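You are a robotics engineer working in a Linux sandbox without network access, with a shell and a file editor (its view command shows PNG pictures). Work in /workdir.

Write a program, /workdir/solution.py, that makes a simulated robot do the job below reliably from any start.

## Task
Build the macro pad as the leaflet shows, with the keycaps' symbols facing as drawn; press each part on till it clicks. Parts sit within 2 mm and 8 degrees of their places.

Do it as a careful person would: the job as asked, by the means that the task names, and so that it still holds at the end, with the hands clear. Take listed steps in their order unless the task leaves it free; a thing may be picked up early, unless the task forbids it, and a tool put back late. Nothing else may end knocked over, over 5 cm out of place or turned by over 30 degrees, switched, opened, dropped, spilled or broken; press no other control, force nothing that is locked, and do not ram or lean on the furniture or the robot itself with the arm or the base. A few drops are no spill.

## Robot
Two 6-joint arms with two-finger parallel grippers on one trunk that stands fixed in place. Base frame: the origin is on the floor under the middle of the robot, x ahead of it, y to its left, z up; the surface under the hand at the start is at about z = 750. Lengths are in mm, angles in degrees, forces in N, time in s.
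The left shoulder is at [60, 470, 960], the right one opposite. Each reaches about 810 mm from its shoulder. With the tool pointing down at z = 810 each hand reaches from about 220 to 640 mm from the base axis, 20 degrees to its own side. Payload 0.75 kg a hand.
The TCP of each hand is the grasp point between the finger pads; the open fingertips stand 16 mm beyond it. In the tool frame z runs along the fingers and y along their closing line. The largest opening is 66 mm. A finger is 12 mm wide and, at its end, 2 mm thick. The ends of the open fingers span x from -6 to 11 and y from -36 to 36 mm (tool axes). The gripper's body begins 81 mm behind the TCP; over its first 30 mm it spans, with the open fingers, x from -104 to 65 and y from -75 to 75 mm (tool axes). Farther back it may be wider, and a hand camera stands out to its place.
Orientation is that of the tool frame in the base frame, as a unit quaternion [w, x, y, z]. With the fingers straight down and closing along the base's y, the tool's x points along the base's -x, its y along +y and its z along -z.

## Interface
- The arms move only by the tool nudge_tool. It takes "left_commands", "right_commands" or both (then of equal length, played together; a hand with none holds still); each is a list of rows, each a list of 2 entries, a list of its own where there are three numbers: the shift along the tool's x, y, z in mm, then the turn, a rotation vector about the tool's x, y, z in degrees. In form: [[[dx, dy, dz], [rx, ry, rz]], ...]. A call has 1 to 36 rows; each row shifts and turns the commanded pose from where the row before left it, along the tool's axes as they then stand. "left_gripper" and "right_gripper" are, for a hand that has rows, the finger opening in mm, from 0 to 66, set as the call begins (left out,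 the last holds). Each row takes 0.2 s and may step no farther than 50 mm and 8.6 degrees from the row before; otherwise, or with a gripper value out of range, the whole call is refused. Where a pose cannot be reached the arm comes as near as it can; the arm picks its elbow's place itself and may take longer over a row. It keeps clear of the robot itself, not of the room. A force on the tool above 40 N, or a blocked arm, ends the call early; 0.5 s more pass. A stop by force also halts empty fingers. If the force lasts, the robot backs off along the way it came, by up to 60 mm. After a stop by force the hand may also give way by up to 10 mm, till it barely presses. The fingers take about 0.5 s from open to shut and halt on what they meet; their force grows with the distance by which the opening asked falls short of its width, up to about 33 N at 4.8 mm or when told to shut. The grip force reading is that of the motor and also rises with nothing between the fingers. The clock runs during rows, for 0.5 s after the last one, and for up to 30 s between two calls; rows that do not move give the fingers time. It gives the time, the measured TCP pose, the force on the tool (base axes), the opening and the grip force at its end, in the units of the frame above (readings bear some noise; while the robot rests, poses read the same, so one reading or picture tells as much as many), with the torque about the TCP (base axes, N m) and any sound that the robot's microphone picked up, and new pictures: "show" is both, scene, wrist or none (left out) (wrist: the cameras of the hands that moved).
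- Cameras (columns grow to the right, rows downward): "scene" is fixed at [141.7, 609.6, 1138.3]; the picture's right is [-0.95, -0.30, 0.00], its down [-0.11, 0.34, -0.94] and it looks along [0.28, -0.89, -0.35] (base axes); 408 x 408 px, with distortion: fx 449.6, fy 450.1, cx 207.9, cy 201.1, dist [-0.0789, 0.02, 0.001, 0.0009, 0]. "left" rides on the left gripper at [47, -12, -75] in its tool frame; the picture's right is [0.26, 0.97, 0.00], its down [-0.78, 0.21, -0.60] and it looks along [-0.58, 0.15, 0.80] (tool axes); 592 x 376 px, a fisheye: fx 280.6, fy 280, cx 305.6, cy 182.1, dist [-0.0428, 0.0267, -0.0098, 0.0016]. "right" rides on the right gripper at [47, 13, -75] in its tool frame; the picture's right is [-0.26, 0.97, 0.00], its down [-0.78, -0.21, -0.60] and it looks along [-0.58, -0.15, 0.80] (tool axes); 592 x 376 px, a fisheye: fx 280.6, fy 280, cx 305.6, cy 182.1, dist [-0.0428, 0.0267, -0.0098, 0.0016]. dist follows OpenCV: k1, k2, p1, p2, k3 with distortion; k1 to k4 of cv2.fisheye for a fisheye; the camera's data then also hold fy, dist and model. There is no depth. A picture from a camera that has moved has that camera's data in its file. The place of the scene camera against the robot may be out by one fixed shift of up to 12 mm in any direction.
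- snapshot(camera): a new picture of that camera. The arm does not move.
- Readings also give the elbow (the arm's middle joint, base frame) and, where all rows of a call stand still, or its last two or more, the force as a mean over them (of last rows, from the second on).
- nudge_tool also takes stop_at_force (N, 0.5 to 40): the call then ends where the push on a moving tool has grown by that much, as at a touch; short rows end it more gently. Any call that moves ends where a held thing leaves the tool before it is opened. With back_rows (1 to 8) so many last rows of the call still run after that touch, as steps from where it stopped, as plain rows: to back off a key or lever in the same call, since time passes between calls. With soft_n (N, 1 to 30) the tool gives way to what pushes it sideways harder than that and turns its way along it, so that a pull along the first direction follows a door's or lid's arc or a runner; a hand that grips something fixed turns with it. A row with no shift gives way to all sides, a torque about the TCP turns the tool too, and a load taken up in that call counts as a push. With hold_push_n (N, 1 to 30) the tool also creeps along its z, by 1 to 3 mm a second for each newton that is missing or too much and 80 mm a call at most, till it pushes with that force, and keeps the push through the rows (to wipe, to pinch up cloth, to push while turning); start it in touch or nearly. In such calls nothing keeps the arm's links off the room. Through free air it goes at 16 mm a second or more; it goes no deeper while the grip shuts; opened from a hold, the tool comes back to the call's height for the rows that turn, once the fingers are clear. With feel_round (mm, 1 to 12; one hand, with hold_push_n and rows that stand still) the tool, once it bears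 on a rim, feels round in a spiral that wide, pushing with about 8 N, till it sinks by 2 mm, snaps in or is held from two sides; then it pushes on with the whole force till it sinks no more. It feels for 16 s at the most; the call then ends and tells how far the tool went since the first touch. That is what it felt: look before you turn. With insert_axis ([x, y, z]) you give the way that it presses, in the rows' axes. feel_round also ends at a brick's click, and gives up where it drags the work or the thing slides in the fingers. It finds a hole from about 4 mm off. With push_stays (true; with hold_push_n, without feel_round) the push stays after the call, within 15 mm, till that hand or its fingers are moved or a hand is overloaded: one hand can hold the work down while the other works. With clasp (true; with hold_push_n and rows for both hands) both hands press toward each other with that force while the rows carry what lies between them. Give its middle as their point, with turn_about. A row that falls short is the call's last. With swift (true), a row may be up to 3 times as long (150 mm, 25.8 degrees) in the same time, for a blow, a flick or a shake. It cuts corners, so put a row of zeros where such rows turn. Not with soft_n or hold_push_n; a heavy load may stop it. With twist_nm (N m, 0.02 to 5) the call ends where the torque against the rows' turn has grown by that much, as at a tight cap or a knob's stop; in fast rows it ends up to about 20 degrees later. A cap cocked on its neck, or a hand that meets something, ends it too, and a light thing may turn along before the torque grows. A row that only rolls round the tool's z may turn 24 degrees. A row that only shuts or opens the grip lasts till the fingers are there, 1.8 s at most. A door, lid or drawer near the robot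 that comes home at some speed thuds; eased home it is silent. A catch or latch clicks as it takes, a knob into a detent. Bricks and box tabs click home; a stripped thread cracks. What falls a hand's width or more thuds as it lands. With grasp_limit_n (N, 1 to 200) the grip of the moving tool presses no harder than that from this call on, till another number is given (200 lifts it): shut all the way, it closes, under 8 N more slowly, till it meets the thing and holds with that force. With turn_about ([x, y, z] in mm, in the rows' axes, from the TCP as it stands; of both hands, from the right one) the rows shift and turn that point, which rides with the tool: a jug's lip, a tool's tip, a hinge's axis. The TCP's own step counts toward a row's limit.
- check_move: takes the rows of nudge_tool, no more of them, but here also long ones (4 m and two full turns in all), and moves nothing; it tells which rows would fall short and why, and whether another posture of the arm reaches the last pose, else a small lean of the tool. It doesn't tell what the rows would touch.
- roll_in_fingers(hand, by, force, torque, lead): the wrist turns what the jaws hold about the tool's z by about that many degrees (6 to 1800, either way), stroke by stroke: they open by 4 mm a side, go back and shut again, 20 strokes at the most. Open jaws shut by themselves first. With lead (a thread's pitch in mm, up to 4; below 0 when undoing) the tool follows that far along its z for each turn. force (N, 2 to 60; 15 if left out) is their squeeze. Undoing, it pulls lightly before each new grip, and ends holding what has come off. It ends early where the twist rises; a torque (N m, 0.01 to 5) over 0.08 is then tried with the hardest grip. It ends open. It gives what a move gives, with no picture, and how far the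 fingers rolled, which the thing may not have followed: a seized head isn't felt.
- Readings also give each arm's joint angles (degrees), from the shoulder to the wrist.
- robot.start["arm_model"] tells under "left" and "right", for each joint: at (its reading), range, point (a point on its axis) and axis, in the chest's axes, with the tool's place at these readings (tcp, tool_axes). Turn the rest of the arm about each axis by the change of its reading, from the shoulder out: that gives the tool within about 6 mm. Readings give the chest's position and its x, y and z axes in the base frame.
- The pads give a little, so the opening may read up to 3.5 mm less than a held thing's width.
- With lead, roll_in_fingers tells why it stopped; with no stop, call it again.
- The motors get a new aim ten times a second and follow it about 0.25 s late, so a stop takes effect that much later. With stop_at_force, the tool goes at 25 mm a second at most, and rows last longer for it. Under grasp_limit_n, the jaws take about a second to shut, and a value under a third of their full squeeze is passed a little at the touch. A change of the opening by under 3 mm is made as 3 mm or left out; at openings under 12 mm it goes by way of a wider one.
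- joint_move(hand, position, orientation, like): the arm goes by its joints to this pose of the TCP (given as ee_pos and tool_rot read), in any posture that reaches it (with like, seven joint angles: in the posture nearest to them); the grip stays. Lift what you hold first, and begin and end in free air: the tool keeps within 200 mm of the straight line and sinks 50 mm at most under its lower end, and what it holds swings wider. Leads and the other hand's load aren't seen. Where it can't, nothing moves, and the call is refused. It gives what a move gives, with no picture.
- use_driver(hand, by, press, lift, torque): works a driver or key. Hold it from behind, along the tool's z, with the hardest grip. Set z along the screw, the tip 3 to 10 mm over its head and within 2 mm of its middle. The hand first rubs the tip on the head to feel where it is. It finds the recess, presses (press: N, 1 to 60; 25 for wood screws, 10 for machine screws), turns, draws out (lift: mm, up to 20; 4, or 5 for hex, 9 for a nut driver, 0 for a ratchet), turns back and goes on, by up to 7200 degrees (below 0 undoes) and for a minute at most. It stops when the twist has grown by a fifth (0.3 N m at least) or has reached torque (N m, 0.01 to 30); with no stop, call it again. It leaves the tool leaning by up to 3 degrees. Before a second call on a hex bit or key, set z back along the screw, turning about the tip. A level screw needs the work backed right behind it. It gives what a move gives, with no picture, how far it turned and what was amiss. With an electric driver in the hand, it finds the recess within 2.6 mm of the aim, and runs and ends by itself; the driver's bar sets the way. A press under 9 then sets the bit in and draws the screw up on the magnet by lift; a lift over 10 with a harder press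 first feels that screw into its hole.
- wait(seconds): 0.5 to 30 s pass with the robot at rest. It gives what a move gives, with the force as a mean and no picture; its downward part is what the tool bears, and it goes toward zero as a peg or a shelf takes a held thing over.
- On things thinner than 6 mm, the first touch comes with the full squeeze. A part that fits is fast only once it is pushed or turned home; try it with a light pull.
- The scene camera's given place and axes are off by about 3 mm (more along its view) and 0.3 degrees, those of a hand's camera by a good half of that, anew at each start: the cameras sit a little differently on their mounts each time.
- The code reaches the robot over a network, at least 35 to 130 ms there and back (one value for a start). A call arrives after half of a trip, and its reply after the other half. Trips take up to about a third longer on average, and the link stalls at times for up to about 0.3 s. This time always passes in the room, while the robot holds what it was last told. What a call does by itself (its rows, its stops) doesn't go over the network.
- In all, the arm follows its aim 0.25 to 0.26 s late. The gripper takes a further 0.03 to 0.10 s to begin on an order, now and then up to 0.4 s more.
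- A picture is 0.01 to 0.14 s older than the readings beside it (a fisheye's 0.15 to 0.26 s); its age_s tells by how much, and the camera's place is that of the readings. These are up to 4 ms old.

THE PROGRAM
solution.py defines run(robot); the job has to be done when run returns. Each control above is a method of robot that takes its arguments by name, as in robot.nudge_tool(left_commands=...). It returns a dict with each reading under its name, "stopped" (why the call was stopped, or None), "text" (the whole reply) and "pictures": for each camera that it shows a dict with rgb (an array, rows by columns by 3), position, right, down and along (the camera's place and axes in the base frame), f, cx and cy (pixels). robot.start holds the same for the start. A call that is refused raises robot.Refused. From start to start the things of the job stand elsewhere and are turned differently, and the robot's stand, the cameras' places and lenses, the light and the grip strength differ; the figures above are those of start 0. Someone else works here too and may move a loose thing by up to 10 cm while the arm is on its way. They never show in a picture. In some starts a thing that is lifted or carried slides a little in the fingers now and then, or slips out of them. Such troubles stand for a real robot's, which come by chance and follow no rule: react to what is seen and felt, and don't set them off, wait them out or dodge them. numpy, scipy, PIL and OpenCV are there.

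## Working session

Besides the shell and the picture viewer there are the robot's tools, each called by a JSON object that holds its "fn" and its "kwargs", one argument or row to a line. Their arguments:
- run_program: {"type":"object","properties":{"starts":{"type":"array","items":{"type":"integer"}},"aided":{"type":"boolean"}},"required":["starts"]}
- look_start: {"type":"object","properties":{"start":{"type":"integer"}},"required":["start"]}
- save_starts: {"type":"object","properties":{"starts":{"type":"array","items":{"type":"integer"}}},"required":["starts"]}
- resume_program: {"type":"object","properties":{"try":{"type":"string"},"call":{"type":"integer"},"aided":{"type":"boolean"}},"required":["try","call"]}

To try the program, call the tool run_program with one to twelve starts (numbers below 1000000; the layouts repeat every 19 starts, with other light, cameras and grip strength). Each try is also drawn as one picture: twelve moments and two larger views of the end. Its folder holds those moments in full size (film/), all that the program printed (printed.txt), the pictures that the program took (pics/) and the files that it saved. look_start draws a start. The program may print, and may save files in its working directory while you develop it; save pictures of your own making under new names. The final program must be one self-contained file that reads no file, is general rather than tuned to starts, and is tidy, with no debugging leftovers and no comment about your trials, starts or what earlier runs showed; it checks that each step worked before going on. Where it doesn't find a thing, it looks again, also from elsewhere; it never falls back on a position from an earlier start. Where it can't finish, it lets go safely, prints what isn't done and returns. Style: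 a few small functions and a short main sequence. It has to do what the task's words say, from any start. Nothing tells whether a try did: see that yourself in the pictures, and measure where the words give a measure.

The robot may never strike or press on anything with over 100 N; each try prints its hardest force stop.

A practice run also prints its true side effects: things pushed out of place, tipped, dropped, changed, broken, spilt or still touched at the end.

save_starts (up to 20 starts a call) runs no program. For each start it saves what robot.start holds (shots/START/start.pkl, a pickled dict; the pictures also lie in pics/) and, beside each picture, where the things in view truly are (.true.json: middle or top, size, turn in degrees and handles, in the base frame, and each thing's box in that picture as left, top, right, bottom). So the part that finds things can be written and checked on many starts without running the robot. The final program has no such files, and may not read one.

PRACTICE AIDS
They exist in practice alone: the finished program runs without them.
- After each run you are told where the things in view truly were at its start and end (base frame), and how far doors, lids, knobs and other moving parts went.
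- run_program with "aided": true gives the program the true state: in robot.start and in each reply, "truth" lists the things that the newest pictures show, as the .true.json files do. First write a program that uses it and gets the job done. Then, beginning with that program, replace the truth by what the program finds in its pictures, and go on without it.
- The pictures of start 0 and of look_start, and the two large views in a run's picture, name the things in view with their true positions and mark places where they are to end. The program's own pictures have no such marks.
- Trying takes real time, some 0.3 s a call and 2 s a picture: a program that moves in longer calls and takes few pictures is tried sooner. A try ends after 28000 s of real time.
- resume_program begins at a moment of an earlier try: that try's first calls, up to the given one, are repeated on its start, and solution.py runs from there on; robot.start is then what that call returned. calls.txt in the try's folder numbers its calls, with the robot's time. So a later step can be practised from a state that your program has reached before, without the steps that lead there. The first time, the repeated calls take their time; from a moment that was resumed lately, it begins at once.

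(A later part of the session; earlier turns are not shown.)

View /workdir/v/m.png

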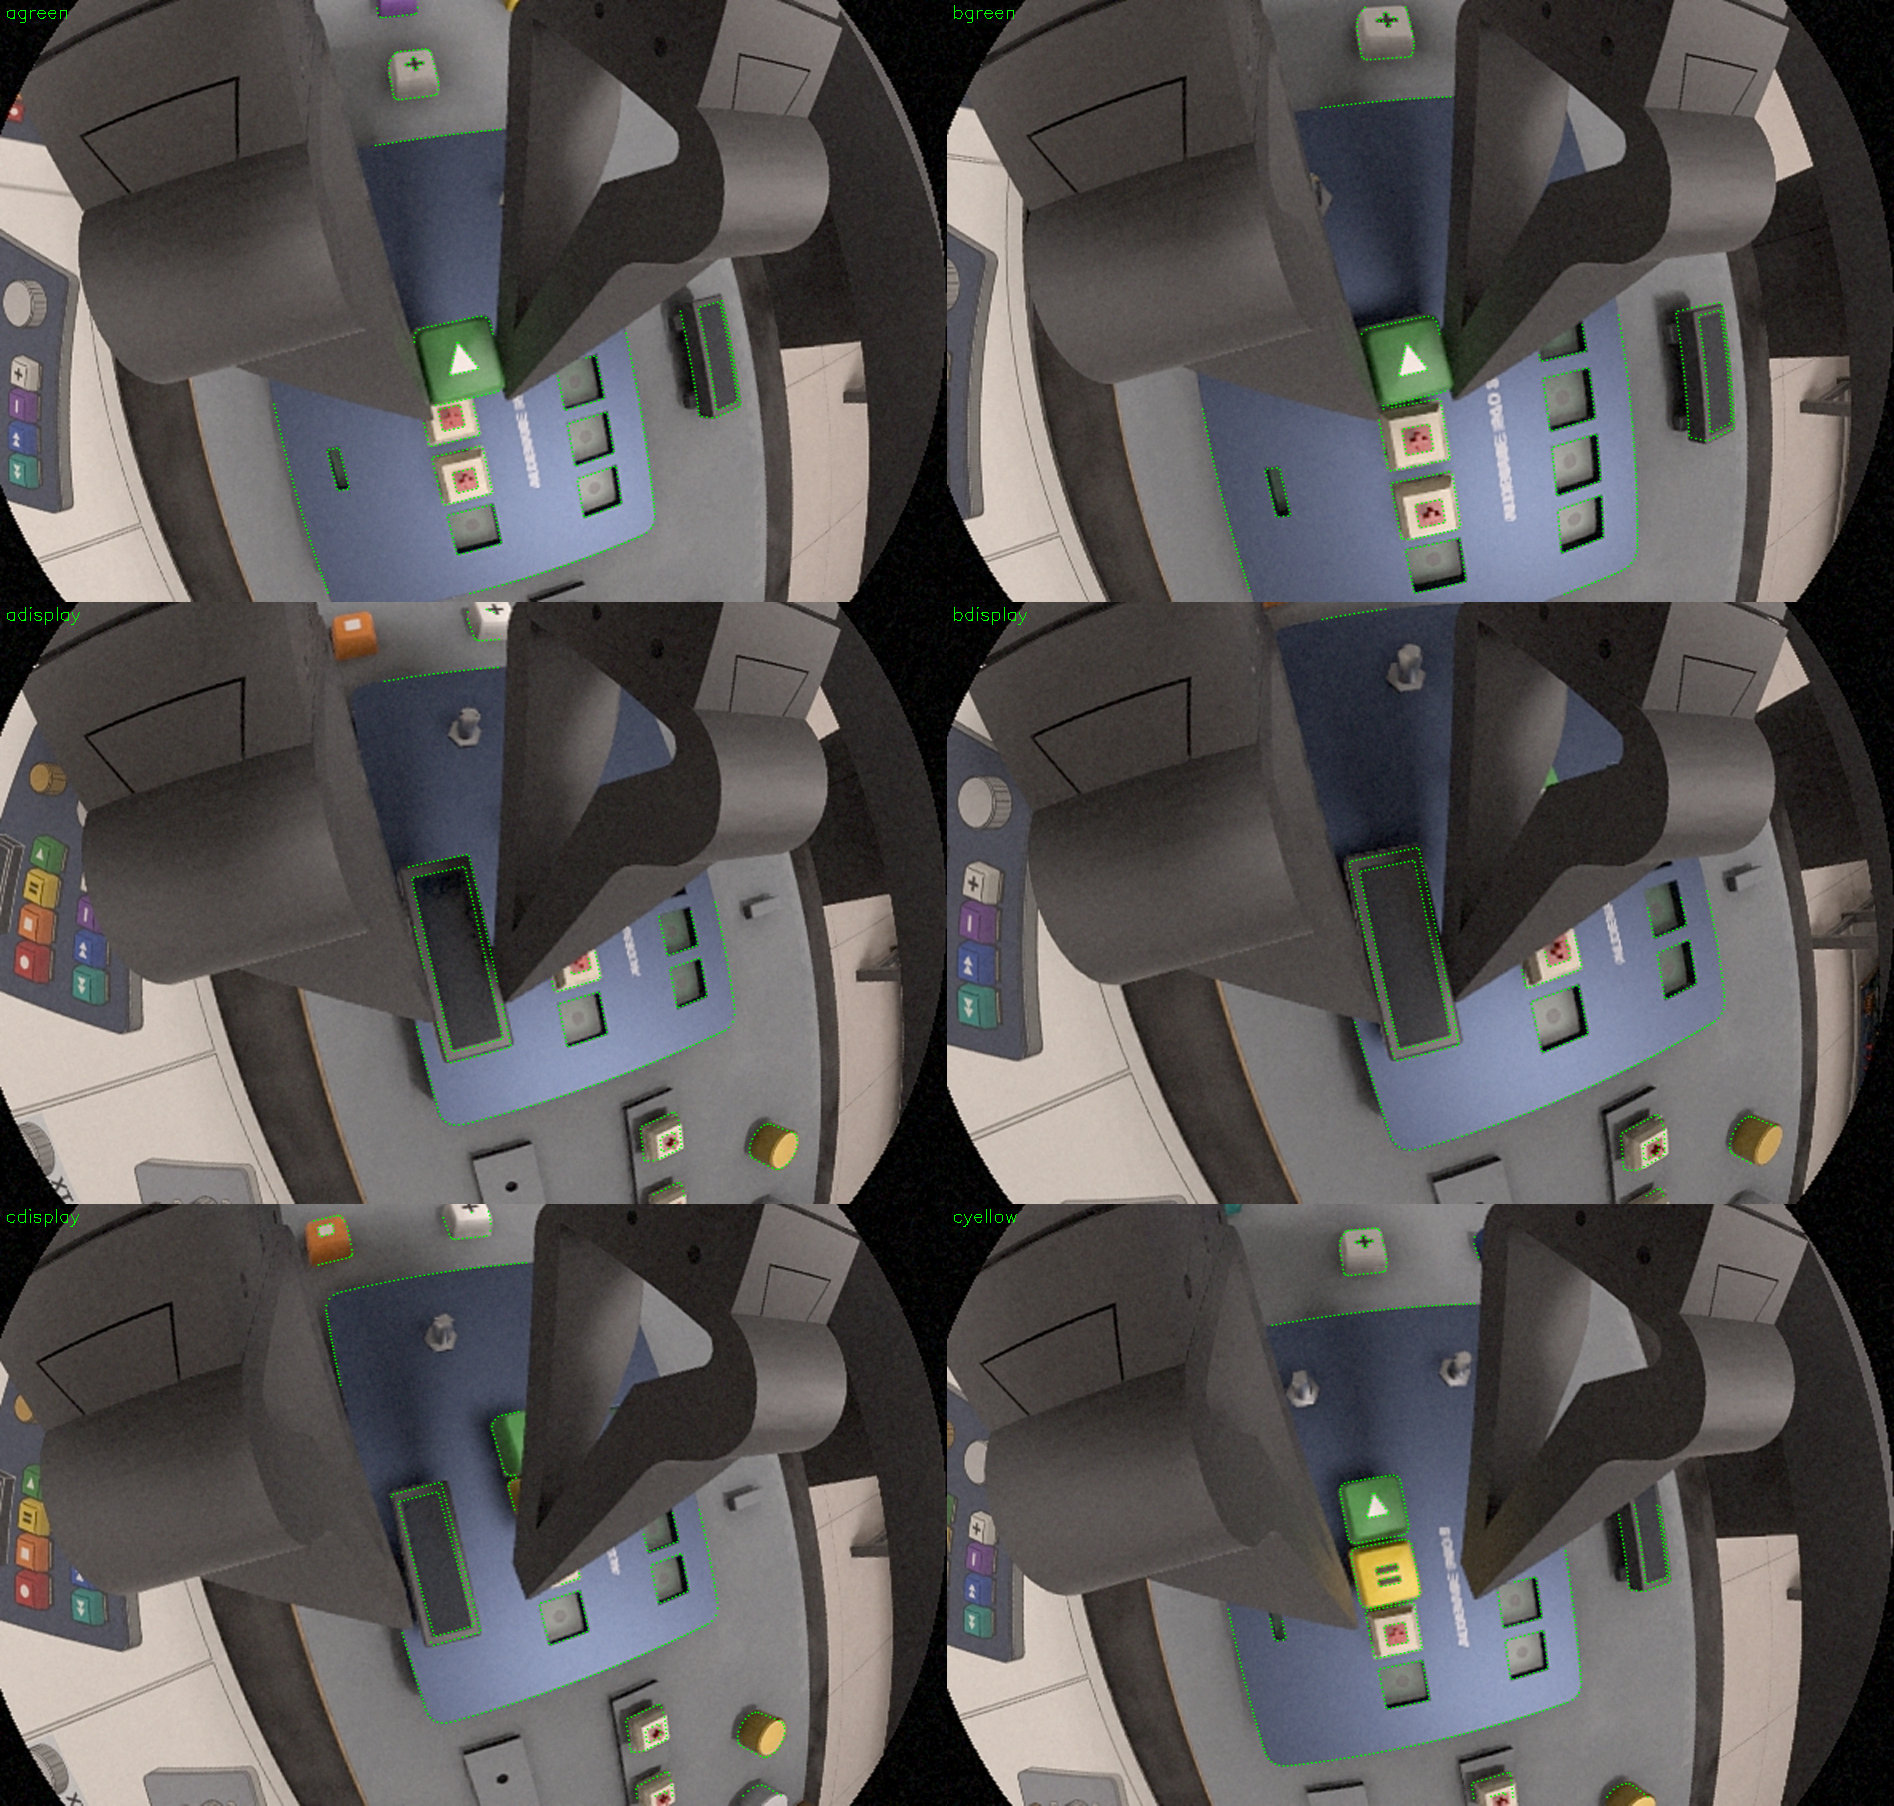

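```bash
cd /workdir && ls -la && cat core.py
```

```text
total 172
drwxr-xr-x  8 agent agent  4096 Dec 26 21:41 .
drwxr-xr-x 22 root  root   4096 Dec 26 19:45 ..
-rw-r--r--  1 agent agent  1658 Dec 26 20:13 P1.pkl
-rw-r--r--  1 agent agent  1118 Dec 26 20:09 W0.pkl
-rw-r--r--  1 agent agent  4282 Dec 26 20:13 W1.pkl
drwxr-xr-x  2 agent agent  4096 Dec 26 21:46 __pycache__
-rw-r--r--  1 agent agent   526 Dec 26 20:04 an1.py
-rw-r--r--  1 agent agent   658 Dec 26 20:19 an2.py
-rw-r--r--  1 agent agent  2711 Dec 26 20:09 ba0.py
-rw-r--r--  1 agent agent  6711 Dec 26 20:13 ba1.py
-rw-r--r--  1 agent agent 16567 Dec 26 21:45 core.py
-rw-r--r--  1 agent agent   558 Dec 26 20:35 crop.py
-rw-r--r--  1 agent agent  3497 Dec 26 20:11 edge.py
-rw-r--r--  1 agent agent  3551 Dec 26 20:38 fba.pkl
-rw-r--r--  1 agent agent  3267 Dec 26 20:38 fba.py
-rw-r--r--  1 agent agent   838 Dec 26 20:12 g1.py
-rw-r--r--  1 agent agent  1553 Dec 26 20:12 g2.py
-rw-r--r--  1 agent agent  2943 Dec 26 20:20 lib.py
-rw-r--r--  1 agent agent   648 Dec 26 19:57 mont.py
-rw-r--r--  1 agent agent   688 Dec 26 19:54 montage.py
-rw-r--r--  1 agent agent  1131 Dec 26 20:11 o1.py
drwxr-xr-x  2 agent agent  4096 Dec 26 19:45 pics
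-rw-r--r--  1 agent agent  1164 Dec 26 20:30 plot.py
-rw-r--r--  1 agent agent   612 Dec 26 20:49 reach.py
drwxr-xr-x 32 agent agent  4096 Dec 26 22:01 runs
drwxr-xr-x 21 agent agent  4096 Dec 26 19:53 shots
-rw-r--r--  1 agent agent  3019 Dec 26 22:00 solution.py
drwxr-xr-x  3 agent agent  4096 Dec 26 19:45 start0
-rw-r--r--  1 agent agent   698 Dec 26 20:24 t1.py
-rw-r--r--  1 agent agent   644 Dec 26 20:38 t2.py
-rw-r--r--  1 agent agent   638 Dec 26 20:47 t3.py
-rw-r--r--  1 agent agent   571 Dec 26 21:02 t4.py
-rw-r--r--  1 agent agent   636 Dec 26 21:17 t5.py
-rw-r--r--  1 agent agent   409 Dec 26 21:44 t6.py
-rw-r--r--  1 agent agent  1462 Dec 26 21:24 t7.py
drwxr-xr-x  2 agent agent  4096 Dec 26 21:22 v
-rw-r--r--  1 agent agent  1243 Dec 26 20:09 vis.py
import cv2
import numpy as np
from numpy.linalg import inv, norm
from scipy.spatial import ConvexHull
from scipy.spatial.transform import Rotation
np.set_printoptions(suppress=True, precision=2, linewidth=200)
cv2.setNumThreads(1)

def rot(v): return cv2.Rodrigues(np.radians(np.asarray(v, float)))[0]
def rvec(R): return np.degrees(Rotation.from_matrix(R).as_rotvec())
def pose(p=(0, 0, 0), R=np.eye(3)):
    M = np.eye(4); M[:3, :3] = R; M[:3, 3] = p
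    return M
def twist(v): return pose(v[:3], rot(v[3:]))
def untwist(M): return np.r_[M[:3, 3], rvec(M[:3, :3])]
def apply(M, P): return np.asarray(P, float) @ M[:3, :3].T + M[:3, 3]
def shifted(M, d): return pose(M[:3, 3] + d, M[:3, :3])
def gap(A, B): return np.r_[A[:3, 3] - B[:3, 3], rvec(A[:3, :3] @ B[:3, :3].T)]
def nudged(M, v): return pose(M[:3, 3] + v[:3], rot(v[3:]) @ M[:3, :3])
UP = np.array([0., 0, 1])
DOWN = np.diag([-1., 1, -1])
def side(h, tilt):
    sg = 1 if h == 'right' else -1
    return rot([sg * tilt, 0, 0]) @ rot([0, 0, -90 * sg]) @ DOWN

def ring(a, b, z, r=0., at=(0, 0)):
    out = []
    for k, (sx, sy) in enumerate([(1, 1), (-1, 1), (-1, -1), (1, -1)]):
        for t in np.radians(90 * k + np.linspace(0, 90, 4 if r else 1)):
            out.append([at[0] + sx * (a / 2 - r) + r * np.cos(t), at[1] + sy * (b / 2 - r) + r * np.sin(t), z])
    return np.array(out)
def circle(d, z, at=(0, 0), n=24):
    t = np.arange(n) * 2 * np.pi / n
    return np.c_[at[0] + d / 2 * np.cos(t), at[1] + d / 2 * np.sin(t), np.full(n, z)]
def polygon(pts, z): return np.c_[np.array(pts, float), np.full(len(pts), z)]

class Shape:
    def __init__(s, solid, marks=(), outline=True):
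        s.solid, s.outline = np.vstack(solid), outline
        s.planes = np.unique(ConvexHull(s.solid).equations.round(4), axis=0)
        s.marks = np.array([(a, b) for m in marks for a, b in zip(m, np.roll(m, -1, 0))]).reshape(-1, 2, 3)
        s.middle = (s.solid.max(0) + s.solid.min(0)) / 2
        s.radius = norm(s.solid - s.middle, axis=1).max()
    def edges(s, eye):
        if not s.outline: return s.marks
        d = s.solid - eye
        w = (s.middle - eye) / norm(s.middle - eye)
        a = np.cross(w, [1, .1, .01]); b = np.cross(w, a)
        flat = np.c_[d @ a, d @ b] / (d @ w)[:, None] * 1000
        h = s.solid[cv2.convexHull(flat.astype(np.float32), returnPoints=False).ravel()]
        return np.vstack([s.marks, np.stack([h, np.roll(h, -1, 0)], 1)])
    def hides(s, eye, P, margin):
        a = s.planes[:, :3] @ eye + s.planes[:, 3] - margin
        b = (P - eye) @ s.planes[:, :3].T
        t = -a / np.where(np.abs(b) < 1e-9, 1e-9, b)
        return np.where(b < 0, t, 0).max(1).clip(0) < np.where(b >= 0, t, 1).min(1).clip(None, 1)

class Thing:
    def __init__(s, name, shape, at=None, margin=.7):
        s.name, s.shape, s.at, s.margin = name, shape, at, margin

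HOLES = [(x, 23.5 + 19.05 * (1.5 - k)) for x in (6, -37) for k in range(4)]
SLOT = (42, 23.5)
SHAFTS = [(22, -47), (-29, -47)]
PAD = Shape([ring(114, 150, -1.5, 5.7), ring(114, 150, -15, 5.7)],
            [ring(114, 150, 0, 5.7), ring(3.8, 13.1, 0, at=SLOT)] + [ring(14.45, 14.45, 0, at=h) for h in HOLES], False)
SWITCH = Shape([ring(15.4, 15.4, 7.9), ring(15.4, 15.4, 9.3), ring(11.75, 11.75, 14.6)], [ring(6.4, 6.4, 14.6)])
def cap(*symbol):
    return Shape([ring(17.8, 17.8, 0, 2.2), ring(17.8, 17.8, 4.8, 2.2), ring(14.5, 14.5, 11.7, 2.2)], [polygon(np.array(p)[:, :2], 11.7) for p in symbol])
def arrows(s): return [[(3.77, s * y), (-3.77, s * y), (0, s * (y - 4.27))] for y in (4.27, 0)]
a, b = 3.5, .84
CAPS = dict(red=cap(circle(6.64, 0, n=16)), orange=cap(ring(6.06, 6.06, 0)),
            yellow=cap(*[ring(6.1, 1.84, 0, at=(0, y)) for y in (1.75, -1.75)]),
            green=cap([(3.3, 2.64), (-3.3, 2.64), (0, -4.23)]), teal=cap(*arrows(-1)), blue=cap(*arrows(1)),
            purple=cap(ring(2.15, 7.54, 0)),
            white=cap([(a, b), (b, b), (b, a), (-b, a), (-b, b), (-a, b), (-a, -b), (-b, -b), (-b, -a), (b, -a), (b, -b), (a, -b)]))
def knob(d, h): return Shape([circle(d, 0), circle(d, h - .7), circle(d - 1.4, h)])
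GOLD, SILVER = knob(18.8, 17), knob(28.7, 17.4)
DISPLAY = Shape([ring(14.8, 45, 0), ring(14.8, 45, -10)], [ring(11.9, 40, 0)])
WEDGE = np.array([[-1.35, 0, 16.3], [8, 0, 16.4], [-1.35, 3, 16.3], [8, 3, 16.6], [-27, 7, -56], [-27, 30, -56], [19, 5, -38], [19.3, 25.5, -38]])
KNUCKLE = np.array([[x, y, z] for x, z in [(-27, -80), (-27, -56), (19, -36), (28, -42), (33, -54), (30, -80)] for y in (4.5, 40)])
FINGER_EDGES = np.array([[[-24.93, 6.41, -49.7], [-1.35, -.1, 16.3]], [[-1.35, -.1, 16.3], [8, 0, 16.4]], [[8.07, 3, 16.6], [18.1, 23.08, -32.3]]])
FINGERS = [[Shape([p * [1, s, 1]]) for p in (WEDGE, KNUCKLE)] for s in (1, -1)]
def jaw_shape(opening):
    E = FINGER_EDGES + [0, opening / 2, 0]
    E = np.vstack([E, E * [1, -1, 1]])
    sh = Shape([E.reshape(-1, 3)], outline=False); sh.marks = E
    return sh

class View:
    def __init__(s, pic, at):
        s.pic, s.at, s.rgb = pic, at, pic['rgb']
        s.f, s.c, s.k = np.array([pic['f'], pic['fy']]), np.array([pic['cx'], pic['cy']]), pic['dist']
        im = np.sqrt(s.rgb.astype(np.float32) + 4) * 16
        y = im.mean(2, keepdims=True)
        s.img = cv2.GaussianBlur(y + 2 * (im - y), (0, 0), .7)
    def bend(s, t):
        u = t * t
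        return 1 + u * (s.k[0] + u * (s.k[1] + u * (s.k[2] + u * s.k[3])))
    def project(s, P):
        P = apply(inv(s.at), P)
        r = np.hypot(P[..., :1], P[..., 1:2]) + 1e-9
        t = np.arctan2(r, P[..., 2:])
        return s.c + s.f * P[..., :2] * t * s.bend(t) / r
    def inside(s, uv):
        return (uv > 4).all(-1) & (uv < np.array(s.rgb.shape[1::-1]) - 5).all(-1) & (norm(uv - s.c, axis=-1) < 270)
    def samples(s, things, others):
        eye = s.at[:3, 3]; out = []
        for t in things:
            m = apply(t.at, t.shape.middle) - eye
            if norm(m) > 300 or m @ s.at[:3, 2] < .4 * norm(m) - t.shape.radius: continue
            E = apply(t.at, t.shape.edges(apply(inv(t.at), eye)))
            uv = s.project(E)
            L = norm(uv[:, 1] - uv[:, 0], axis=1)
            n = np.maximum(L // 2.5, L > 1.2).astype(int)
            k = np.repeat(np.arange(len(E)), n)
            f = (np.arange(n.sum()) - np.repeat(np.cumsum(n) - n, n) + .5) / n[k]
            D = E[k, 1] - E[k, 0]
            P = E[k, 0] + D * f[:, None]
            ok = s.inside(s.project(P))
            for o in things + others:
                c = apply(o.at, o.shape.middle) - eye
                if o is not t and ok.any() and norm(c / norm(c) - m / norm(m)) < 1.3 * ((o.shape.radius + 2) / norm(c) + t.shape.radius / norm(m)):
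                    Mi = inv(o.at)
                    ok[ok] = ~o.shape.hides(apply(Mi, eye), apply(Mi, P[ok]), o.margin)
            out.append(np.hstack([P[ok], D[ok] / norm(D[ok], axis=1)[:, None]]))
        out = np.vstack(out + [np.zeros((0, 6))])
        return out[:, :3], out[:, 3:]
    def seek(s, uv, nor, reach):
        tan = nor[:, ::-1] * [1, -1]
        d = np.arange(-reach - 1.5, reach + 1.6, .5)
        prof = 0
        for o in (-1, 0, 1):
            g = (uv[:, None] + o * tan[:, None] + d[None, :, None] * nor[:, None]).astype(np.float32)
            prof = prof + cv2.remap(s.img, g, None, cv2.INTER_LINEAR) / 3
        g = norm(prof[:, 2:] - prof[:, :-2], axis=2); d = d[2:-2]
        m = g[:, 1:-1]
        score = np.where((m >= g[:, :-2]) & (m > g[:, 2:]), np.minimum(m, 25) ** .7 * np.exp(-.5 * (d / (.6 * reach)) ** 2), 0)
        i, k = np.arange(len(uv)), score.argmax(1)
        a, b, c = g[i, k], g[i, k + 1], g[i, k + 2]
        off = d[k] + np.clip(.25 * (a - c) / np.minimum(a - 2 * b + c, -1e-6), -.5, .5)
        return off, np.where((score[i, k] > 0) & (b > 3), np.minimum(b / 12, 1), 0)
    def align(s, things, others, frame, sigma, reaches=(10, 7, 5, 3, 2)):
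        """world shift D of things; returns D, share of edges matched, count"""
        x = np.zeros(6); prior = np.diag(1 / np.array(sigma, float) ** 2); Fi = inv(frame)
        move = lambda x: frame @ twist(x) @ Fi
        for reach in reaches:
            D = move(x)
            P, A = s.samples([Thing(t.name, t.shape, D @ t.at, t.margin) for t in things], others)
            if len(P) < 8: return np.eye(4), 0, 0
            uv = s.project(P)
            nor = (s.project(P + .1 * A) - uv)[:, ::-1] * [1, -1]
            nor /= norm(nor, axis=1)[:, None] + 1e-9
            off, w = s.seek(uv, nor, reach)
            P = apply(inv(D), P)
            miss = lambda x: ((s.project(apply(move(x), P)) - uv) * nor).sum(1) - off
            r = miss(x)
            J = np.array([(miss(x + .01 * e) - r) / .01 for e in np.eye(6)]).T
            for _ in range(4):
                c = w ** 2 / (1 + (r / (reach / 4)) ** 2) / (.5 + reach / 5) ** 2
                step = -np.linalg.solve(J.T @ (J * c[:, None]) + prior, J.T @ (c * r) + prior @ x)
                x, r = x + step, r + J @ step
        s.last = s.project(apply(move(x), P)); s.H = J.T @ (J * c[:, None]) + prior
        return move(x), np.mean((np.abs(r) < .7) & (w > 0)), len(r)
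    def draw(s, name, things, others=(), sc=2):
        im = cv2.resize((255 * (s.rgb[:, :, ::-1] / 255.) ** .7).astype(np.uint8), None, fx=sc, fy=sc, interpolation=cv2.INTER_CUBIC)
        for u in s.project(s.samples(list(things), list(others))[0]):
            cv2.circle(im, tuple(np.round(((u + .5) * sc - .5) * 16).astype(int).tolist()), 9, (0, 255, 0), -1, cv2.LINE_AA, 4)
        cv2.imwrite(name, im[::-1, ::-1])

J6 = [0, 1, 3, 4, 5, 6]
class Chain:
    def __init__(s, m):
        s.at, s.range = np.array(m['at'])[J6], np.array(m['range'])[J6]
        s.points = np.array(m['point'])[J6] + [0, 0, 960]
        s.axes = np.array(m['axis'])[J6]; s.axes /= norm(s.axes, axis=1)[:, None]
        s.tool = pose(np.array(m['tcp']) + [0, 0, 960], Rotation.from_matrix(np.array(m['tool_axes']).T).as_matrix())
    def forward(s, q):
        A, W, P = np.eye(4), [], []
        for axis, point, turn in zip(s.axes, s.points, q - s.at):
            W.append(A[:3, :3] @ axis); P.append(apply(A, point))
            R = rot(axis * turn); A = A @ pose(point - R @ point, R)
        A = A @ s.tool
        return A, np.vstack([np.radians(np.cross(W, A[:3, 3] - P)).T, np.transpose(W)])
    def inverse(s, X, q):
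        for _ in range(60):
            A, J = s.forward(q); e = gap(X, A)
            if np.abs(e).max() < 1e-3: return q, True
            d = np.linalg.solve(J.T @ J + 1e-4 * np.eye(6), J.T @ e)
            q = q + d * min(1, 15 / np.abs(d).max()); q[2] = max(q[2], 2)
        return q, False

def nominal_mount(h):
    s = 1 if h == 'right' else -1
    R = np.array([[-.257 * s, .966, 0], [-.777, -.206 * s, -.596], [-.576, -.153 * s, .803]]).T
    return pose([47, 12.5 * s, -75.3], Rotation.from_matrix(R).as_matrix())
STIFF = np.array([80, 80, 80, 40, 20, 20]) * 2.8
LOG = []
class Hand:
    def __init__(s, robot, side, start=None):
        s.robot, s.side, s.reply = robot, side, robot.start
        s.chain = Chain((start or robot.start)['arm_model'][side])
        s.aim = s.read(); s.mount = nominal_mount(side); s.error = np.zeros(6)
        s.lag = np.array([[.12, .4, .2, .05, .1, .05], [-.12, -1.0, -.3, -.05, -.1, -.05]])
    def get(s, k): return s.reply[s.side + '_' + k]
    def read(s): return pose(s.get('ee_pos'), Rotation.from_quat(np.roll(s.get('tool_rot'), -1)).as_matrix())
    def true(s): return nudged(s.read(), s.error)
    def joints(s, X=None):
        q = np.array(s.get('joint angles'))[J6]
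        return s.chain.inverse(s.read() if X is None else X, q)[0]
    def play(s, aims, grip=None, show='none', **k):
        rows = []
        for X in aims:
            d = untwist(inv(s.aim) @ X); d = np.r_[d[:3].round(1), d[3:].round(2) * (norm(d[3:]) > .05)]
            rows.append([d[:3].tolist(), d[3:].tolist()]); s.aim = s.aim @ twist(d)
        k[s.side + '_commands'] = rows
        if grip is not None: k[s.side + '_gripper'] = grip
        s.reply = s.robot.nudge_tool(show=show, **k)
        LOG.append(dict(h=s.side, C=s.aim, rep=s.reply, n=len(rows)))
        if s.reply['stopped']:
            print('STOPPED', s.reply['stopped']); s.aim = s.read()
        for l in s.reply['text'].split('\n'):
            if not l.startswith(('left_', 'right_', 'clock', 'chest', 'left joints', 'right joints')): print('   TEXT', l[:300])
        return s.reply
    def to_read(s, X): return pose(X[:3, 3] - s.error[:3], rot(s.error[3:]).T @ X[:3, :3])
    def go(s, X, step=30, still=1, raw=False, **k):
        d = gap(X if raw else s.to_read(X), s.aim)
        if norm(d[3:]) < .8: d[3:] = 0
        n = int(max(1, np.ceil(norm(d[:3]) / step), np.ceil(norm(d[3:]) / 7)))
        aims = [nudged(s.aim, d * min(i / n, 1)) for i in range(1, n + still + 1)]
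        while len(aims) > 36:
            s.play(aims[:30]); aims = aims[30:]
        return s.play(aims, **k)
    def shift(s, d, step=4, **k): return s.go(shifted(s.aim, d), step=step, still=0, raw=True, **k)
    def settle(s, X, tol=(.4, .4, .8), point=(0, 0, 16), tries=22):
        goal = apply(s.to_read(X), point); tol = np.broadcast_to(tol, 3); log = []; last = None
        for n in range(tries):
            miss = goal - apply(s.read(), point); log.append(np.round(miss, 1).tolist())
            if (np.abs(miss) < tol).all(): break
            if miss[2] < -2.5: step = np.r_[.7 * miss[:2], .6 * miss[2]]
            else: step = np.clip(.5 * miss + .7 * (miss - (miss if last is None else last)), -.6, .6)
            last = miss if miss[2] >= -2.5 else None
            s.shift(step)
        print('  settle', len(log) - 1, log[:2], log[-3:]); LOG.append(dict(settle=log))
    def fingers(s, X):
        return [Thing('finger', f, X @ pose([0, sg * s.get('opening') / 2, 0]), .5) for parts, sg in zip(FINGERS, (1, -1)) for f in parts]
    def calibrate(s, pic):
        v = View(pic, nominal_mount(s.side))
        D, q, n = v.align([Thing('jaws', jaw_shape(s.get('opening')), np.eye(4))], [], pose(v.at[:3, 3]), (1.5, 1.5, 1.5, .12, .12, .12), (24, 16, 10, 6, 4, 3, 2))
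        s.mount = inv(D) @ v.at; print('mount', round(q, 2), gap(s.mount, v.at))
    def look(s, things, held=(), reaches=(10, 7, 5, 3, 2), sigma=(4, 4, 4, 2, 2, 2)):
        s.shot = s.robot.snapshot(camera=s.side); pic = s.shot['pictures'][s.side]
        X = s.true(); v = View(pic, X @ s.mount)
        v.blockers = s.fingers(X) + [Thing(t.name, t.shape, X @ g, 1.5) for t, g in held]
        D, q, n = v.align(things, v.blockers, pose(apply(X, [0, 0, 30])), sigma, reaches)
        v.at = inv(D) @ v.at; X = inv(D) @ X
        for b in v.blockers: b.at = inv(D) @ b.at
        s.error = gap(X, s.read()); v.q = q
        LOG.append(dict(h=s.side, pic=pic, W=v.at, open=s.get('opening'), X=s.read(), q=q, things={t.name: t.at for t in things}))
        print('  look', round(q, 2), n, s.error)
        return v
    def force_aim(s, F, X=None):
        q = s.joints(X); J = s.chain.forward(q)[1]
        return s.chain.forward(q + s.lag.mean(0) + np.degrees(np.degrees(J[:3]).T @ F / 1000 / STIFF))[0]

def world0(d=(0,0)):
    W = dict(pad=Thing('pad', PAD, pose([395, -90, 775.8])))
    for i in range(8): W[f's{i}'] = Thing(f's{i}', SWITCH, pose([435 - 60 * (i // 4), 125.3 - 35 * (i % 4), 759]))
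    for k, v in dict(orange=[447,-203],white=[387,-203],blue=[327,-203],teal=[447,-252],purple=[387,-252],yellow=[327,-252],red=[387,-301],green=[447,-301]).items():
        W[k] = Thing(k, CAPS[k], pose(v + [758]))
    W['gold'] = Thing('gold', GOLD, pose([310.2, 59.7, 758])); W['silver'] = Thing('silver', SILVER, pose([310.2, 114.8, 758]))
    W['display'] = Thing('display', DISPLAY, pose([297, -70, 774.3]))
    for t in W.values(): t.at = shifted(t.at, [*d, 0])
    return W

def truth(h, p):
    t = min(h.shot['truth'], key=lambda t: norm(np.array(t['centre']) - p))
    return t['name'], t['centre'], t['yaw'], t['tilt'], t['foot_top_z']
def at(p, R, tip=(-1.35, 0, 16.3)): return pose(np.array(p) - R @ tip, R)
def inhand(h, v, t, G, z, sigma=(.3, 1, 1, 4, 10, 2)):
    X = h.true(); best = None
    for roll in (0, -10, 10):
        F = X @ G @ pose([0, 0, z]); F[:3, 3] -= X[:3, 1] * ((F[:3, 3] - X[:3, 3]) @ X[:3, 1])
        t.at = F @ twist([0, 0, 0, 0, roll, 0]) @ pose([0, 0, -z])
        D, q, n = v.align([t], v.blockers[:4], F, sigma, (5, 3, 2))
        if best is None or q > best[0] + .05: best = q, n, D @ t.at
    t.at = best[2]; print('  inhand', round(best[0], 2), best[1], untwist(t.at), 'truth', truth(h, t.at[:3, 3] + [0, 0, 9]))
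    return inv(X) @ t.at
```

```bash
cd /workdir && cat solution.py && ls runs shots v && cat lib.py vis.py mont.py crop.py
```

```text
import sys,pickle
sys.path.insert(0,'/workdir')
from core import *
def pick(l,W,k,depth,S,back,open_,zc):
    s=W[k];p=s.at[:3,3].copy()
    l.go(at(p+[0,0,60],S),grip=open_)
    l.go(at(p+[0,back,depth+14],S),step=10)
    v=l.look(list(W.values()))
    D,q,n=v.align([s],v.blockers,s.at,(2,2,.1,.1,.1,2),(5,3,2));p=(D@s.at)[:3,3].copy();s.at=pose(p)
    del W[k]
    l.settle(at(p+[0,back,depth],S),tol=(.3,1,.7))
    print('tip',apply(l.true(),[-1.35,0,16.3])-p)
    s.at=pose(p);G=inv(l.true())@s.at
    l.play([l.aim]*3,grip=0);print('opening',l.get('opening'),l.get('finger_force'))
    v=l.look(list(W.values()),[(s,G)]);G=inhand(l,v,s,G,zc)
    l.shift([0,0,55],step=8)
    return s,G
def place(l,W,s,G,S,seat,hover,zc,foot,off,F,feel):
    def over(z): return at(seat[:3,3]+[*off,z+foot],S,apply(G,[0,0,foot]))
    l.go(over(50));l.go(over(hover+10),step=8)
    v=l.look(list(W.values()),[(s,G)]);G=inhand(l,v,s,G,zc)
    v.draw(f'a{s.name}.png',[s]+list(W.values()),v.blockers[:4])
    l.settle(over(hover),point=apply(G,[0,0,foot]),tol=(.5,.5,.9))
    def rep(t): print(t,untwist(inv(seat)@l.true()@G@pose([0,0,foot]))-[0,0,foot,0,0,0],l.get('contact_force'),l.get('opening'),l.reply['clock'])
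    rep('hover')
    k=dict(feel_round=feel) if feel else {}
    l.play([l.aim]*(3 if feel else 20),hold_push_n=F,insert_axis=(l.aim[:3,:3].T@-UP).tolist(),**k);rep('pushed')
    l.play([l.aim]*2);rep('after')
    v=l.look(list(W.values()),[(s,G)]);G=inhand(l,v,s,G,zc)
    v.draw(f'b{s.name}.png',[s]+list(W.values()),v.blockers[:4])
    l.play([l.aim]*3,grip=l.get('opening')+10);rep('open')
    l.shift([0,0,45],step=8);rep('up')
    s.at=seat;W[s.name]=s
    v=l.look(list(W.values()));print(truth(l,seat[:3,3]+[0,0,9]))
    v.draw(f'c{s.name}.png',list(W.values()),v.blockers[:4])
def run(robot):
  try:
    st=pickle.load(open('/workdir/shots/7/start.pkl','rb'))
    r=Hand(robot,'right',st);l=Hand(robot,'left',st);W=world0((0,101))
    for i in range(3): W[f's{3-i}'].at=W['pad'].at@pose([*HOLES[3-i],-7.9])
    l.shift([0,0,100],step=30);l.shift([-50,250,50],step=30);r.reply=l.reply
    r.error=np.array([1.5,1,3,1.5,0,-1])
    S=side('right',30)
    r.go(pose([400,-150,900],S))
    r.go(pose([400,-150,840],S),grip=40,still=3,show='wrist');r.calibrate(r.reply['pictures']['right'])
    for i in range(3): v=r.look(list(W.values()),reaches=(30,22,15,10,7,5,3,2),sigma=(5,5,5,3,3,3))
    v.draw('first.png',list(W.values()))
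    P=W['pad'].at
    for k,depth,back,op,zc,seat,hover,off,F,feel in [('green',2,3,27,5,P@pose([*HOLES[3],6]),6,(0,0),25,3),('yellow',2,3,27,5,P@pose([*HOLES[2],6]),6,(1.5,0),25,3),
            ('display',-4,3,25,-2,P@pose([*SLOT,9]),9,(0,0),25,3),('gold',7,3,29,9,P@pose([*SHAFTS[0],3]),13,(0,0),25,3),('silver',7,3,39,9,P@pose([*SHAFTS[1],3]),13,(1.5,0),25,3)]:
        print('=====',k,depth,off,F,feel)
        s,G=pick(r,W,k,depth,S,back,op,zc)
        place(r,W,s,G,S,seat,hover,zc,0 if k!='display' else -14,off,F,feel)
  finally:
    pickle.dump(LOG,open('log.pkl','wb'))
runs:
002_start1
003_start0
004_start0
005_start0
006_start0
007_start0
008_start0
009_start0
010_start0
011_start0
012_start0
013_start0
013_start5
014_start0
015_start0
016_start0
017_start0
017_start5
017_start7
018_start0
018_start5
018_start7
019_start0
019_start5
019_start7
020_start0
021_start0
021_start7
022_start7
023_start7

shots:
0
1
10
11
12
13
14
15
16
17
18
2
3
4
5
6
7
8
9

v:
a.png
b.png
ba0.png
ba1.png
ba10.png
ba11.png
ba12.png
ba13.png
ba14.png
ba15.png
ba16.png
ba17.png
ba18.png
ba19.png
ba2.png
ba20.png
ba21.png
ba22.png
ba23.png
ba24.png
ba25.png
ba3.png
ba4.png
ba5.png
ba6.png
ba7.png
ba8.png
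ba9.png
c.png
hyst.png
m.png
m2.png
m_left0.png
m_left1.png
m_right0.png
m_right1.png
m_scene0.png
m_scene1.png
p.png
import numpy as np, pickle, os, sys
from scipy.spatial.transform import Rotation as Rot
np.set_printoptions(suppress=True,precision=2,linewidth=200)
def quat(q): return Rot.from_quat([q[1],q[2],q[3],q[0]]).as_matrix()
def rot(v): return Rot.from_rotvec(np.radians(v)).as_matrix()
def rvec(R): return np.degrees(Rot.from_matrix(R).as_rotvec())
def T(R,p):
    M=np.eye(4);M[:3,:3]=R;M[:3,3]=p;return M
inv=np.linalg.inv
DOWN=np.array([[-1.,0,0],[0,1,0],[0,0,-1]])
J6=[0,1,3,4,5,6]
class Kin:
    def __init__(s,start,h):
        m=start['arm_model'][h]
        s.at=np.array(m['at'])[J6];s.range=np.array(m['range'])[J6]
        s.pt=np.array(m['point'])[J6]+[0,0,960];ax=np.array(m['axis'])[J6];s.ax=ax/np.linalg.norm(ax,axis=1)[:,None]
        s.M=T(Rot.from_matrix(np.array(m['tool_axes']).T).as_matrix(),np.array(m['tcp'])+[0,0,960])
    def fk(s,q,jac=False):
        A=np.eye(4);W=[];P=[]
        for i in range(6):
            W.append(A[:3,:3]@s.ax[i]);P.append(A[:3,:3]@s.pt[i]+A[:3,3])
            R=rot(s.ax[i]*(q[i]-s.at[i]));A=A@T(R,s.pt[i]-R@s.pt[i])
        A=A@s.M
        if not jac: return A
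        W=np.array(W);P=np.array(P)
        return A,np.vstack([np.radians(np.cross(W,A[:3,3]-P)).T,W.T])
    def ik(s,X,q):
        q=np.array(q,float)
        for _ in range(60):
            A,J=s.fk(q,True)
            e=np.r_[X[:3,3]-A[:3,3],rvec(X[:3,:3]@A[:3,:3].T)]
            if np.abs(e).max()<1e-4: return q,True
            d=np.linalg.solve(J.T@J+1e-4*np.eye(6),J.T@e)
            q=q+d*min(1,15/np.abs(d).max())
            q[2]=max(q[2],2)
        return q,False
LOG=[]
class Arm:
    def __init__(s,robot,h,start0=None):
        s.r=robot;s.h=h;s.last=robot.start
        s.k=Kin(start0 or robot.start,h)
        s.C=s.pose()
    def pose(s): return T(quat(s.last[s.h+'_tool_rot']),s.last[s.h+'_ee_pos'])
    def q(s): return np.array(s.last[s.h+'_joint angles'])[J6]
    def path(s,Xs,show='none',grip=None,tag='',**k):
        rows=[];C=s.C
        for X in Xs:
            D=inv(C)@X;rows.append([[float(a) for a in D[:3,3]],[float(a) for a in rvec(D[:3,:3])]]);C=X
        a={s.h+'_commands':rows}
        if grip is not None:a[s.h+'_gripper']=grip
        s.last=s.r.nudge_tool(show=show,**a,**k)
        s.C=C
        LOG.append(dict(h=s.h,C=C,rep=s.last,tag=tag,n=len(rows)))
        if s.last['stopped']:
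            print('STOPPED',s.last['stopped']);s.C=s.pose()
        return s.last
    def go(s,X,step=30,still=2,**k):
        rv=rvec(s.C[:3,:3].T@X[:3,:3]);d=X[:3,3]-s.C[:3,3]
        n=int(max(1,np.ceil(np.linalg.norm(d)/step),np.ceil(np.linalg.norm(rv)/7)))
        Xs=[T(s.C[:3,:3]@rot(rv*i/n),s.C[:3,3]+d*i/n) for i in range(1,n+1)]+[X]*still
        while len(Xs)>36:
            s.path(Xs[:30]);Xs=Xs[30:]
        return s.path(Xs,**k)
def save(name='log.pkl'): pickle.dump(LOG,open(name,'wb'))
def side(h,tilt):
    sg=1 if h=='right' else -1
    return rot([sg*tilt,0,0])@rot([0,0,-90*sg])@DOWN
from lib import *
import cv2, json, glob
def proj(c,P):
    P=np.asarray(P,float);r=np.hypot(P[...,0],P[...,1])+1e-9;t=np.arctan2(r,P[...,2]);k=c['dist'];t2=t*t
    d=t*(1+t2*(k[0]+t2*(k[1]+t2*(k[2]+t2*k[3]))))/r
    return np.stack([c['f']*d*P[...,0]+c['cx'],c['fy']*d*P[...,1]+c['cy']],-1)
def ray(c,uv):
    uv=np.asarray(uv,float);x=(uv[...,0]-c['cx'])/c['f'];y=(uv[...,1]-c['cy'])/c['fy'];d=np.hypot(x,y)+1e-9;t=d.copy();k=c['dist']
    for _ in range(8):
        t2=t*t;t=d/(1+t2*(k[0]+t2*(k[1]+t2*(k[2]+t2*k[3]))))
    return np.stack([np.sin(t)*x/d,np.sin(t)*y/d,np.cos(t)],-1)
def campose(c): return T(Rot.from_matrix(np.array([c['right'],c['down'],c['along']]).T).as_matrix(),c['position'])
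def ap(M,P): return np.asarray(P,float)@M[:3,:3].T+M[:3,3]
def loadpic(f):
    c=json.load(open(f[:-4]+'.json'));c['rgb']=cv2.imread(f)[:,:,::-1].copy();c['name']=f;return c
def flip(uv): return np.array([591,375])-np.asarray(uv,float)
def ex(v): return T(rot(v[3:]),v[:3])
def ortho(c,W,z,x0,x1,y0,y1,s):
    xs=np.arange(x1,x0,-1/s);ys=np.arange(y1,y0,-1/s)
    X,Y=np.meshgrid(xs,ys,indexing='ij');P=np.stack([X,Y,X*0+z],-1)
    uv=proj(c,ap(inv(W),P)).astype(np.float32)
    return cv2.remap(c['rgb'],uv[...,0],uv[...,1],cv2.INTER_CUBIC)
import cv2, numpy as np, sys
# usage: mont.py out ncols scale files...
out=sys.argv[1];n=int(sys.argv[2]);sc=float(sys.argv[3]);ims=[]
for f in sys.argv[4:]:
    im=cv2.imread(f)
    if 'left' in f or 'right' in f: im=im[::-1,::-1].copy()
    im=cv2.resize(im,None,fx=sc,fy=sc,interpolation=cv2.INTER_CUBIC)
    cv2.putText(im,f.split('/')[-1][:-4],(5,18),0,.6,(0,255,0),1)
    ims.append(im)
H=max(i.shape[0] for i in ims);W=max(i.shape[1] for i in ims)
ims=[cv2.copyMakeBorder(i,0,H-i.shape[0],0,W-i.shape[1],0) for i in ims]
while len(ims)%n: ims.append(ims[0]*0)
cv2.imwrite(out,np.vstack([np.hstack(ims[i:i+n]) for i in range(0,len(ims),n)]))
import cv2, numpy as np, sys
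# crop.py out scale file x0 y0 x1 y1 (coords in flipped picture) ...
out=sys.argv[1];sc=float(sys.argv[2]);a=sys.argv[3:];ims=[]
for i in range(0,len(a),5):
    im=cv2.imread(a[i])
    if 'left' in a[i] or 'right' in a[i]: im=im[::-1,::-1]
    x0,y0,x1,y1=map(int,a[i+1:i+5])
    im=(255*(im/255.)**.65).astype(np.uint8)
    ims.append(cv2.resize(im[y0:y1,x0:x1],None,fx=sc,fy=sc,interpolation=cv2.INTER_CUBIC))
H=max(i.shape[0] for i in ims)
cv2.imwrite(out,np.hstack([cv2.copyMakeBorder(i,0,H-i.shape[0],0,4,0) for i in ims]))
```

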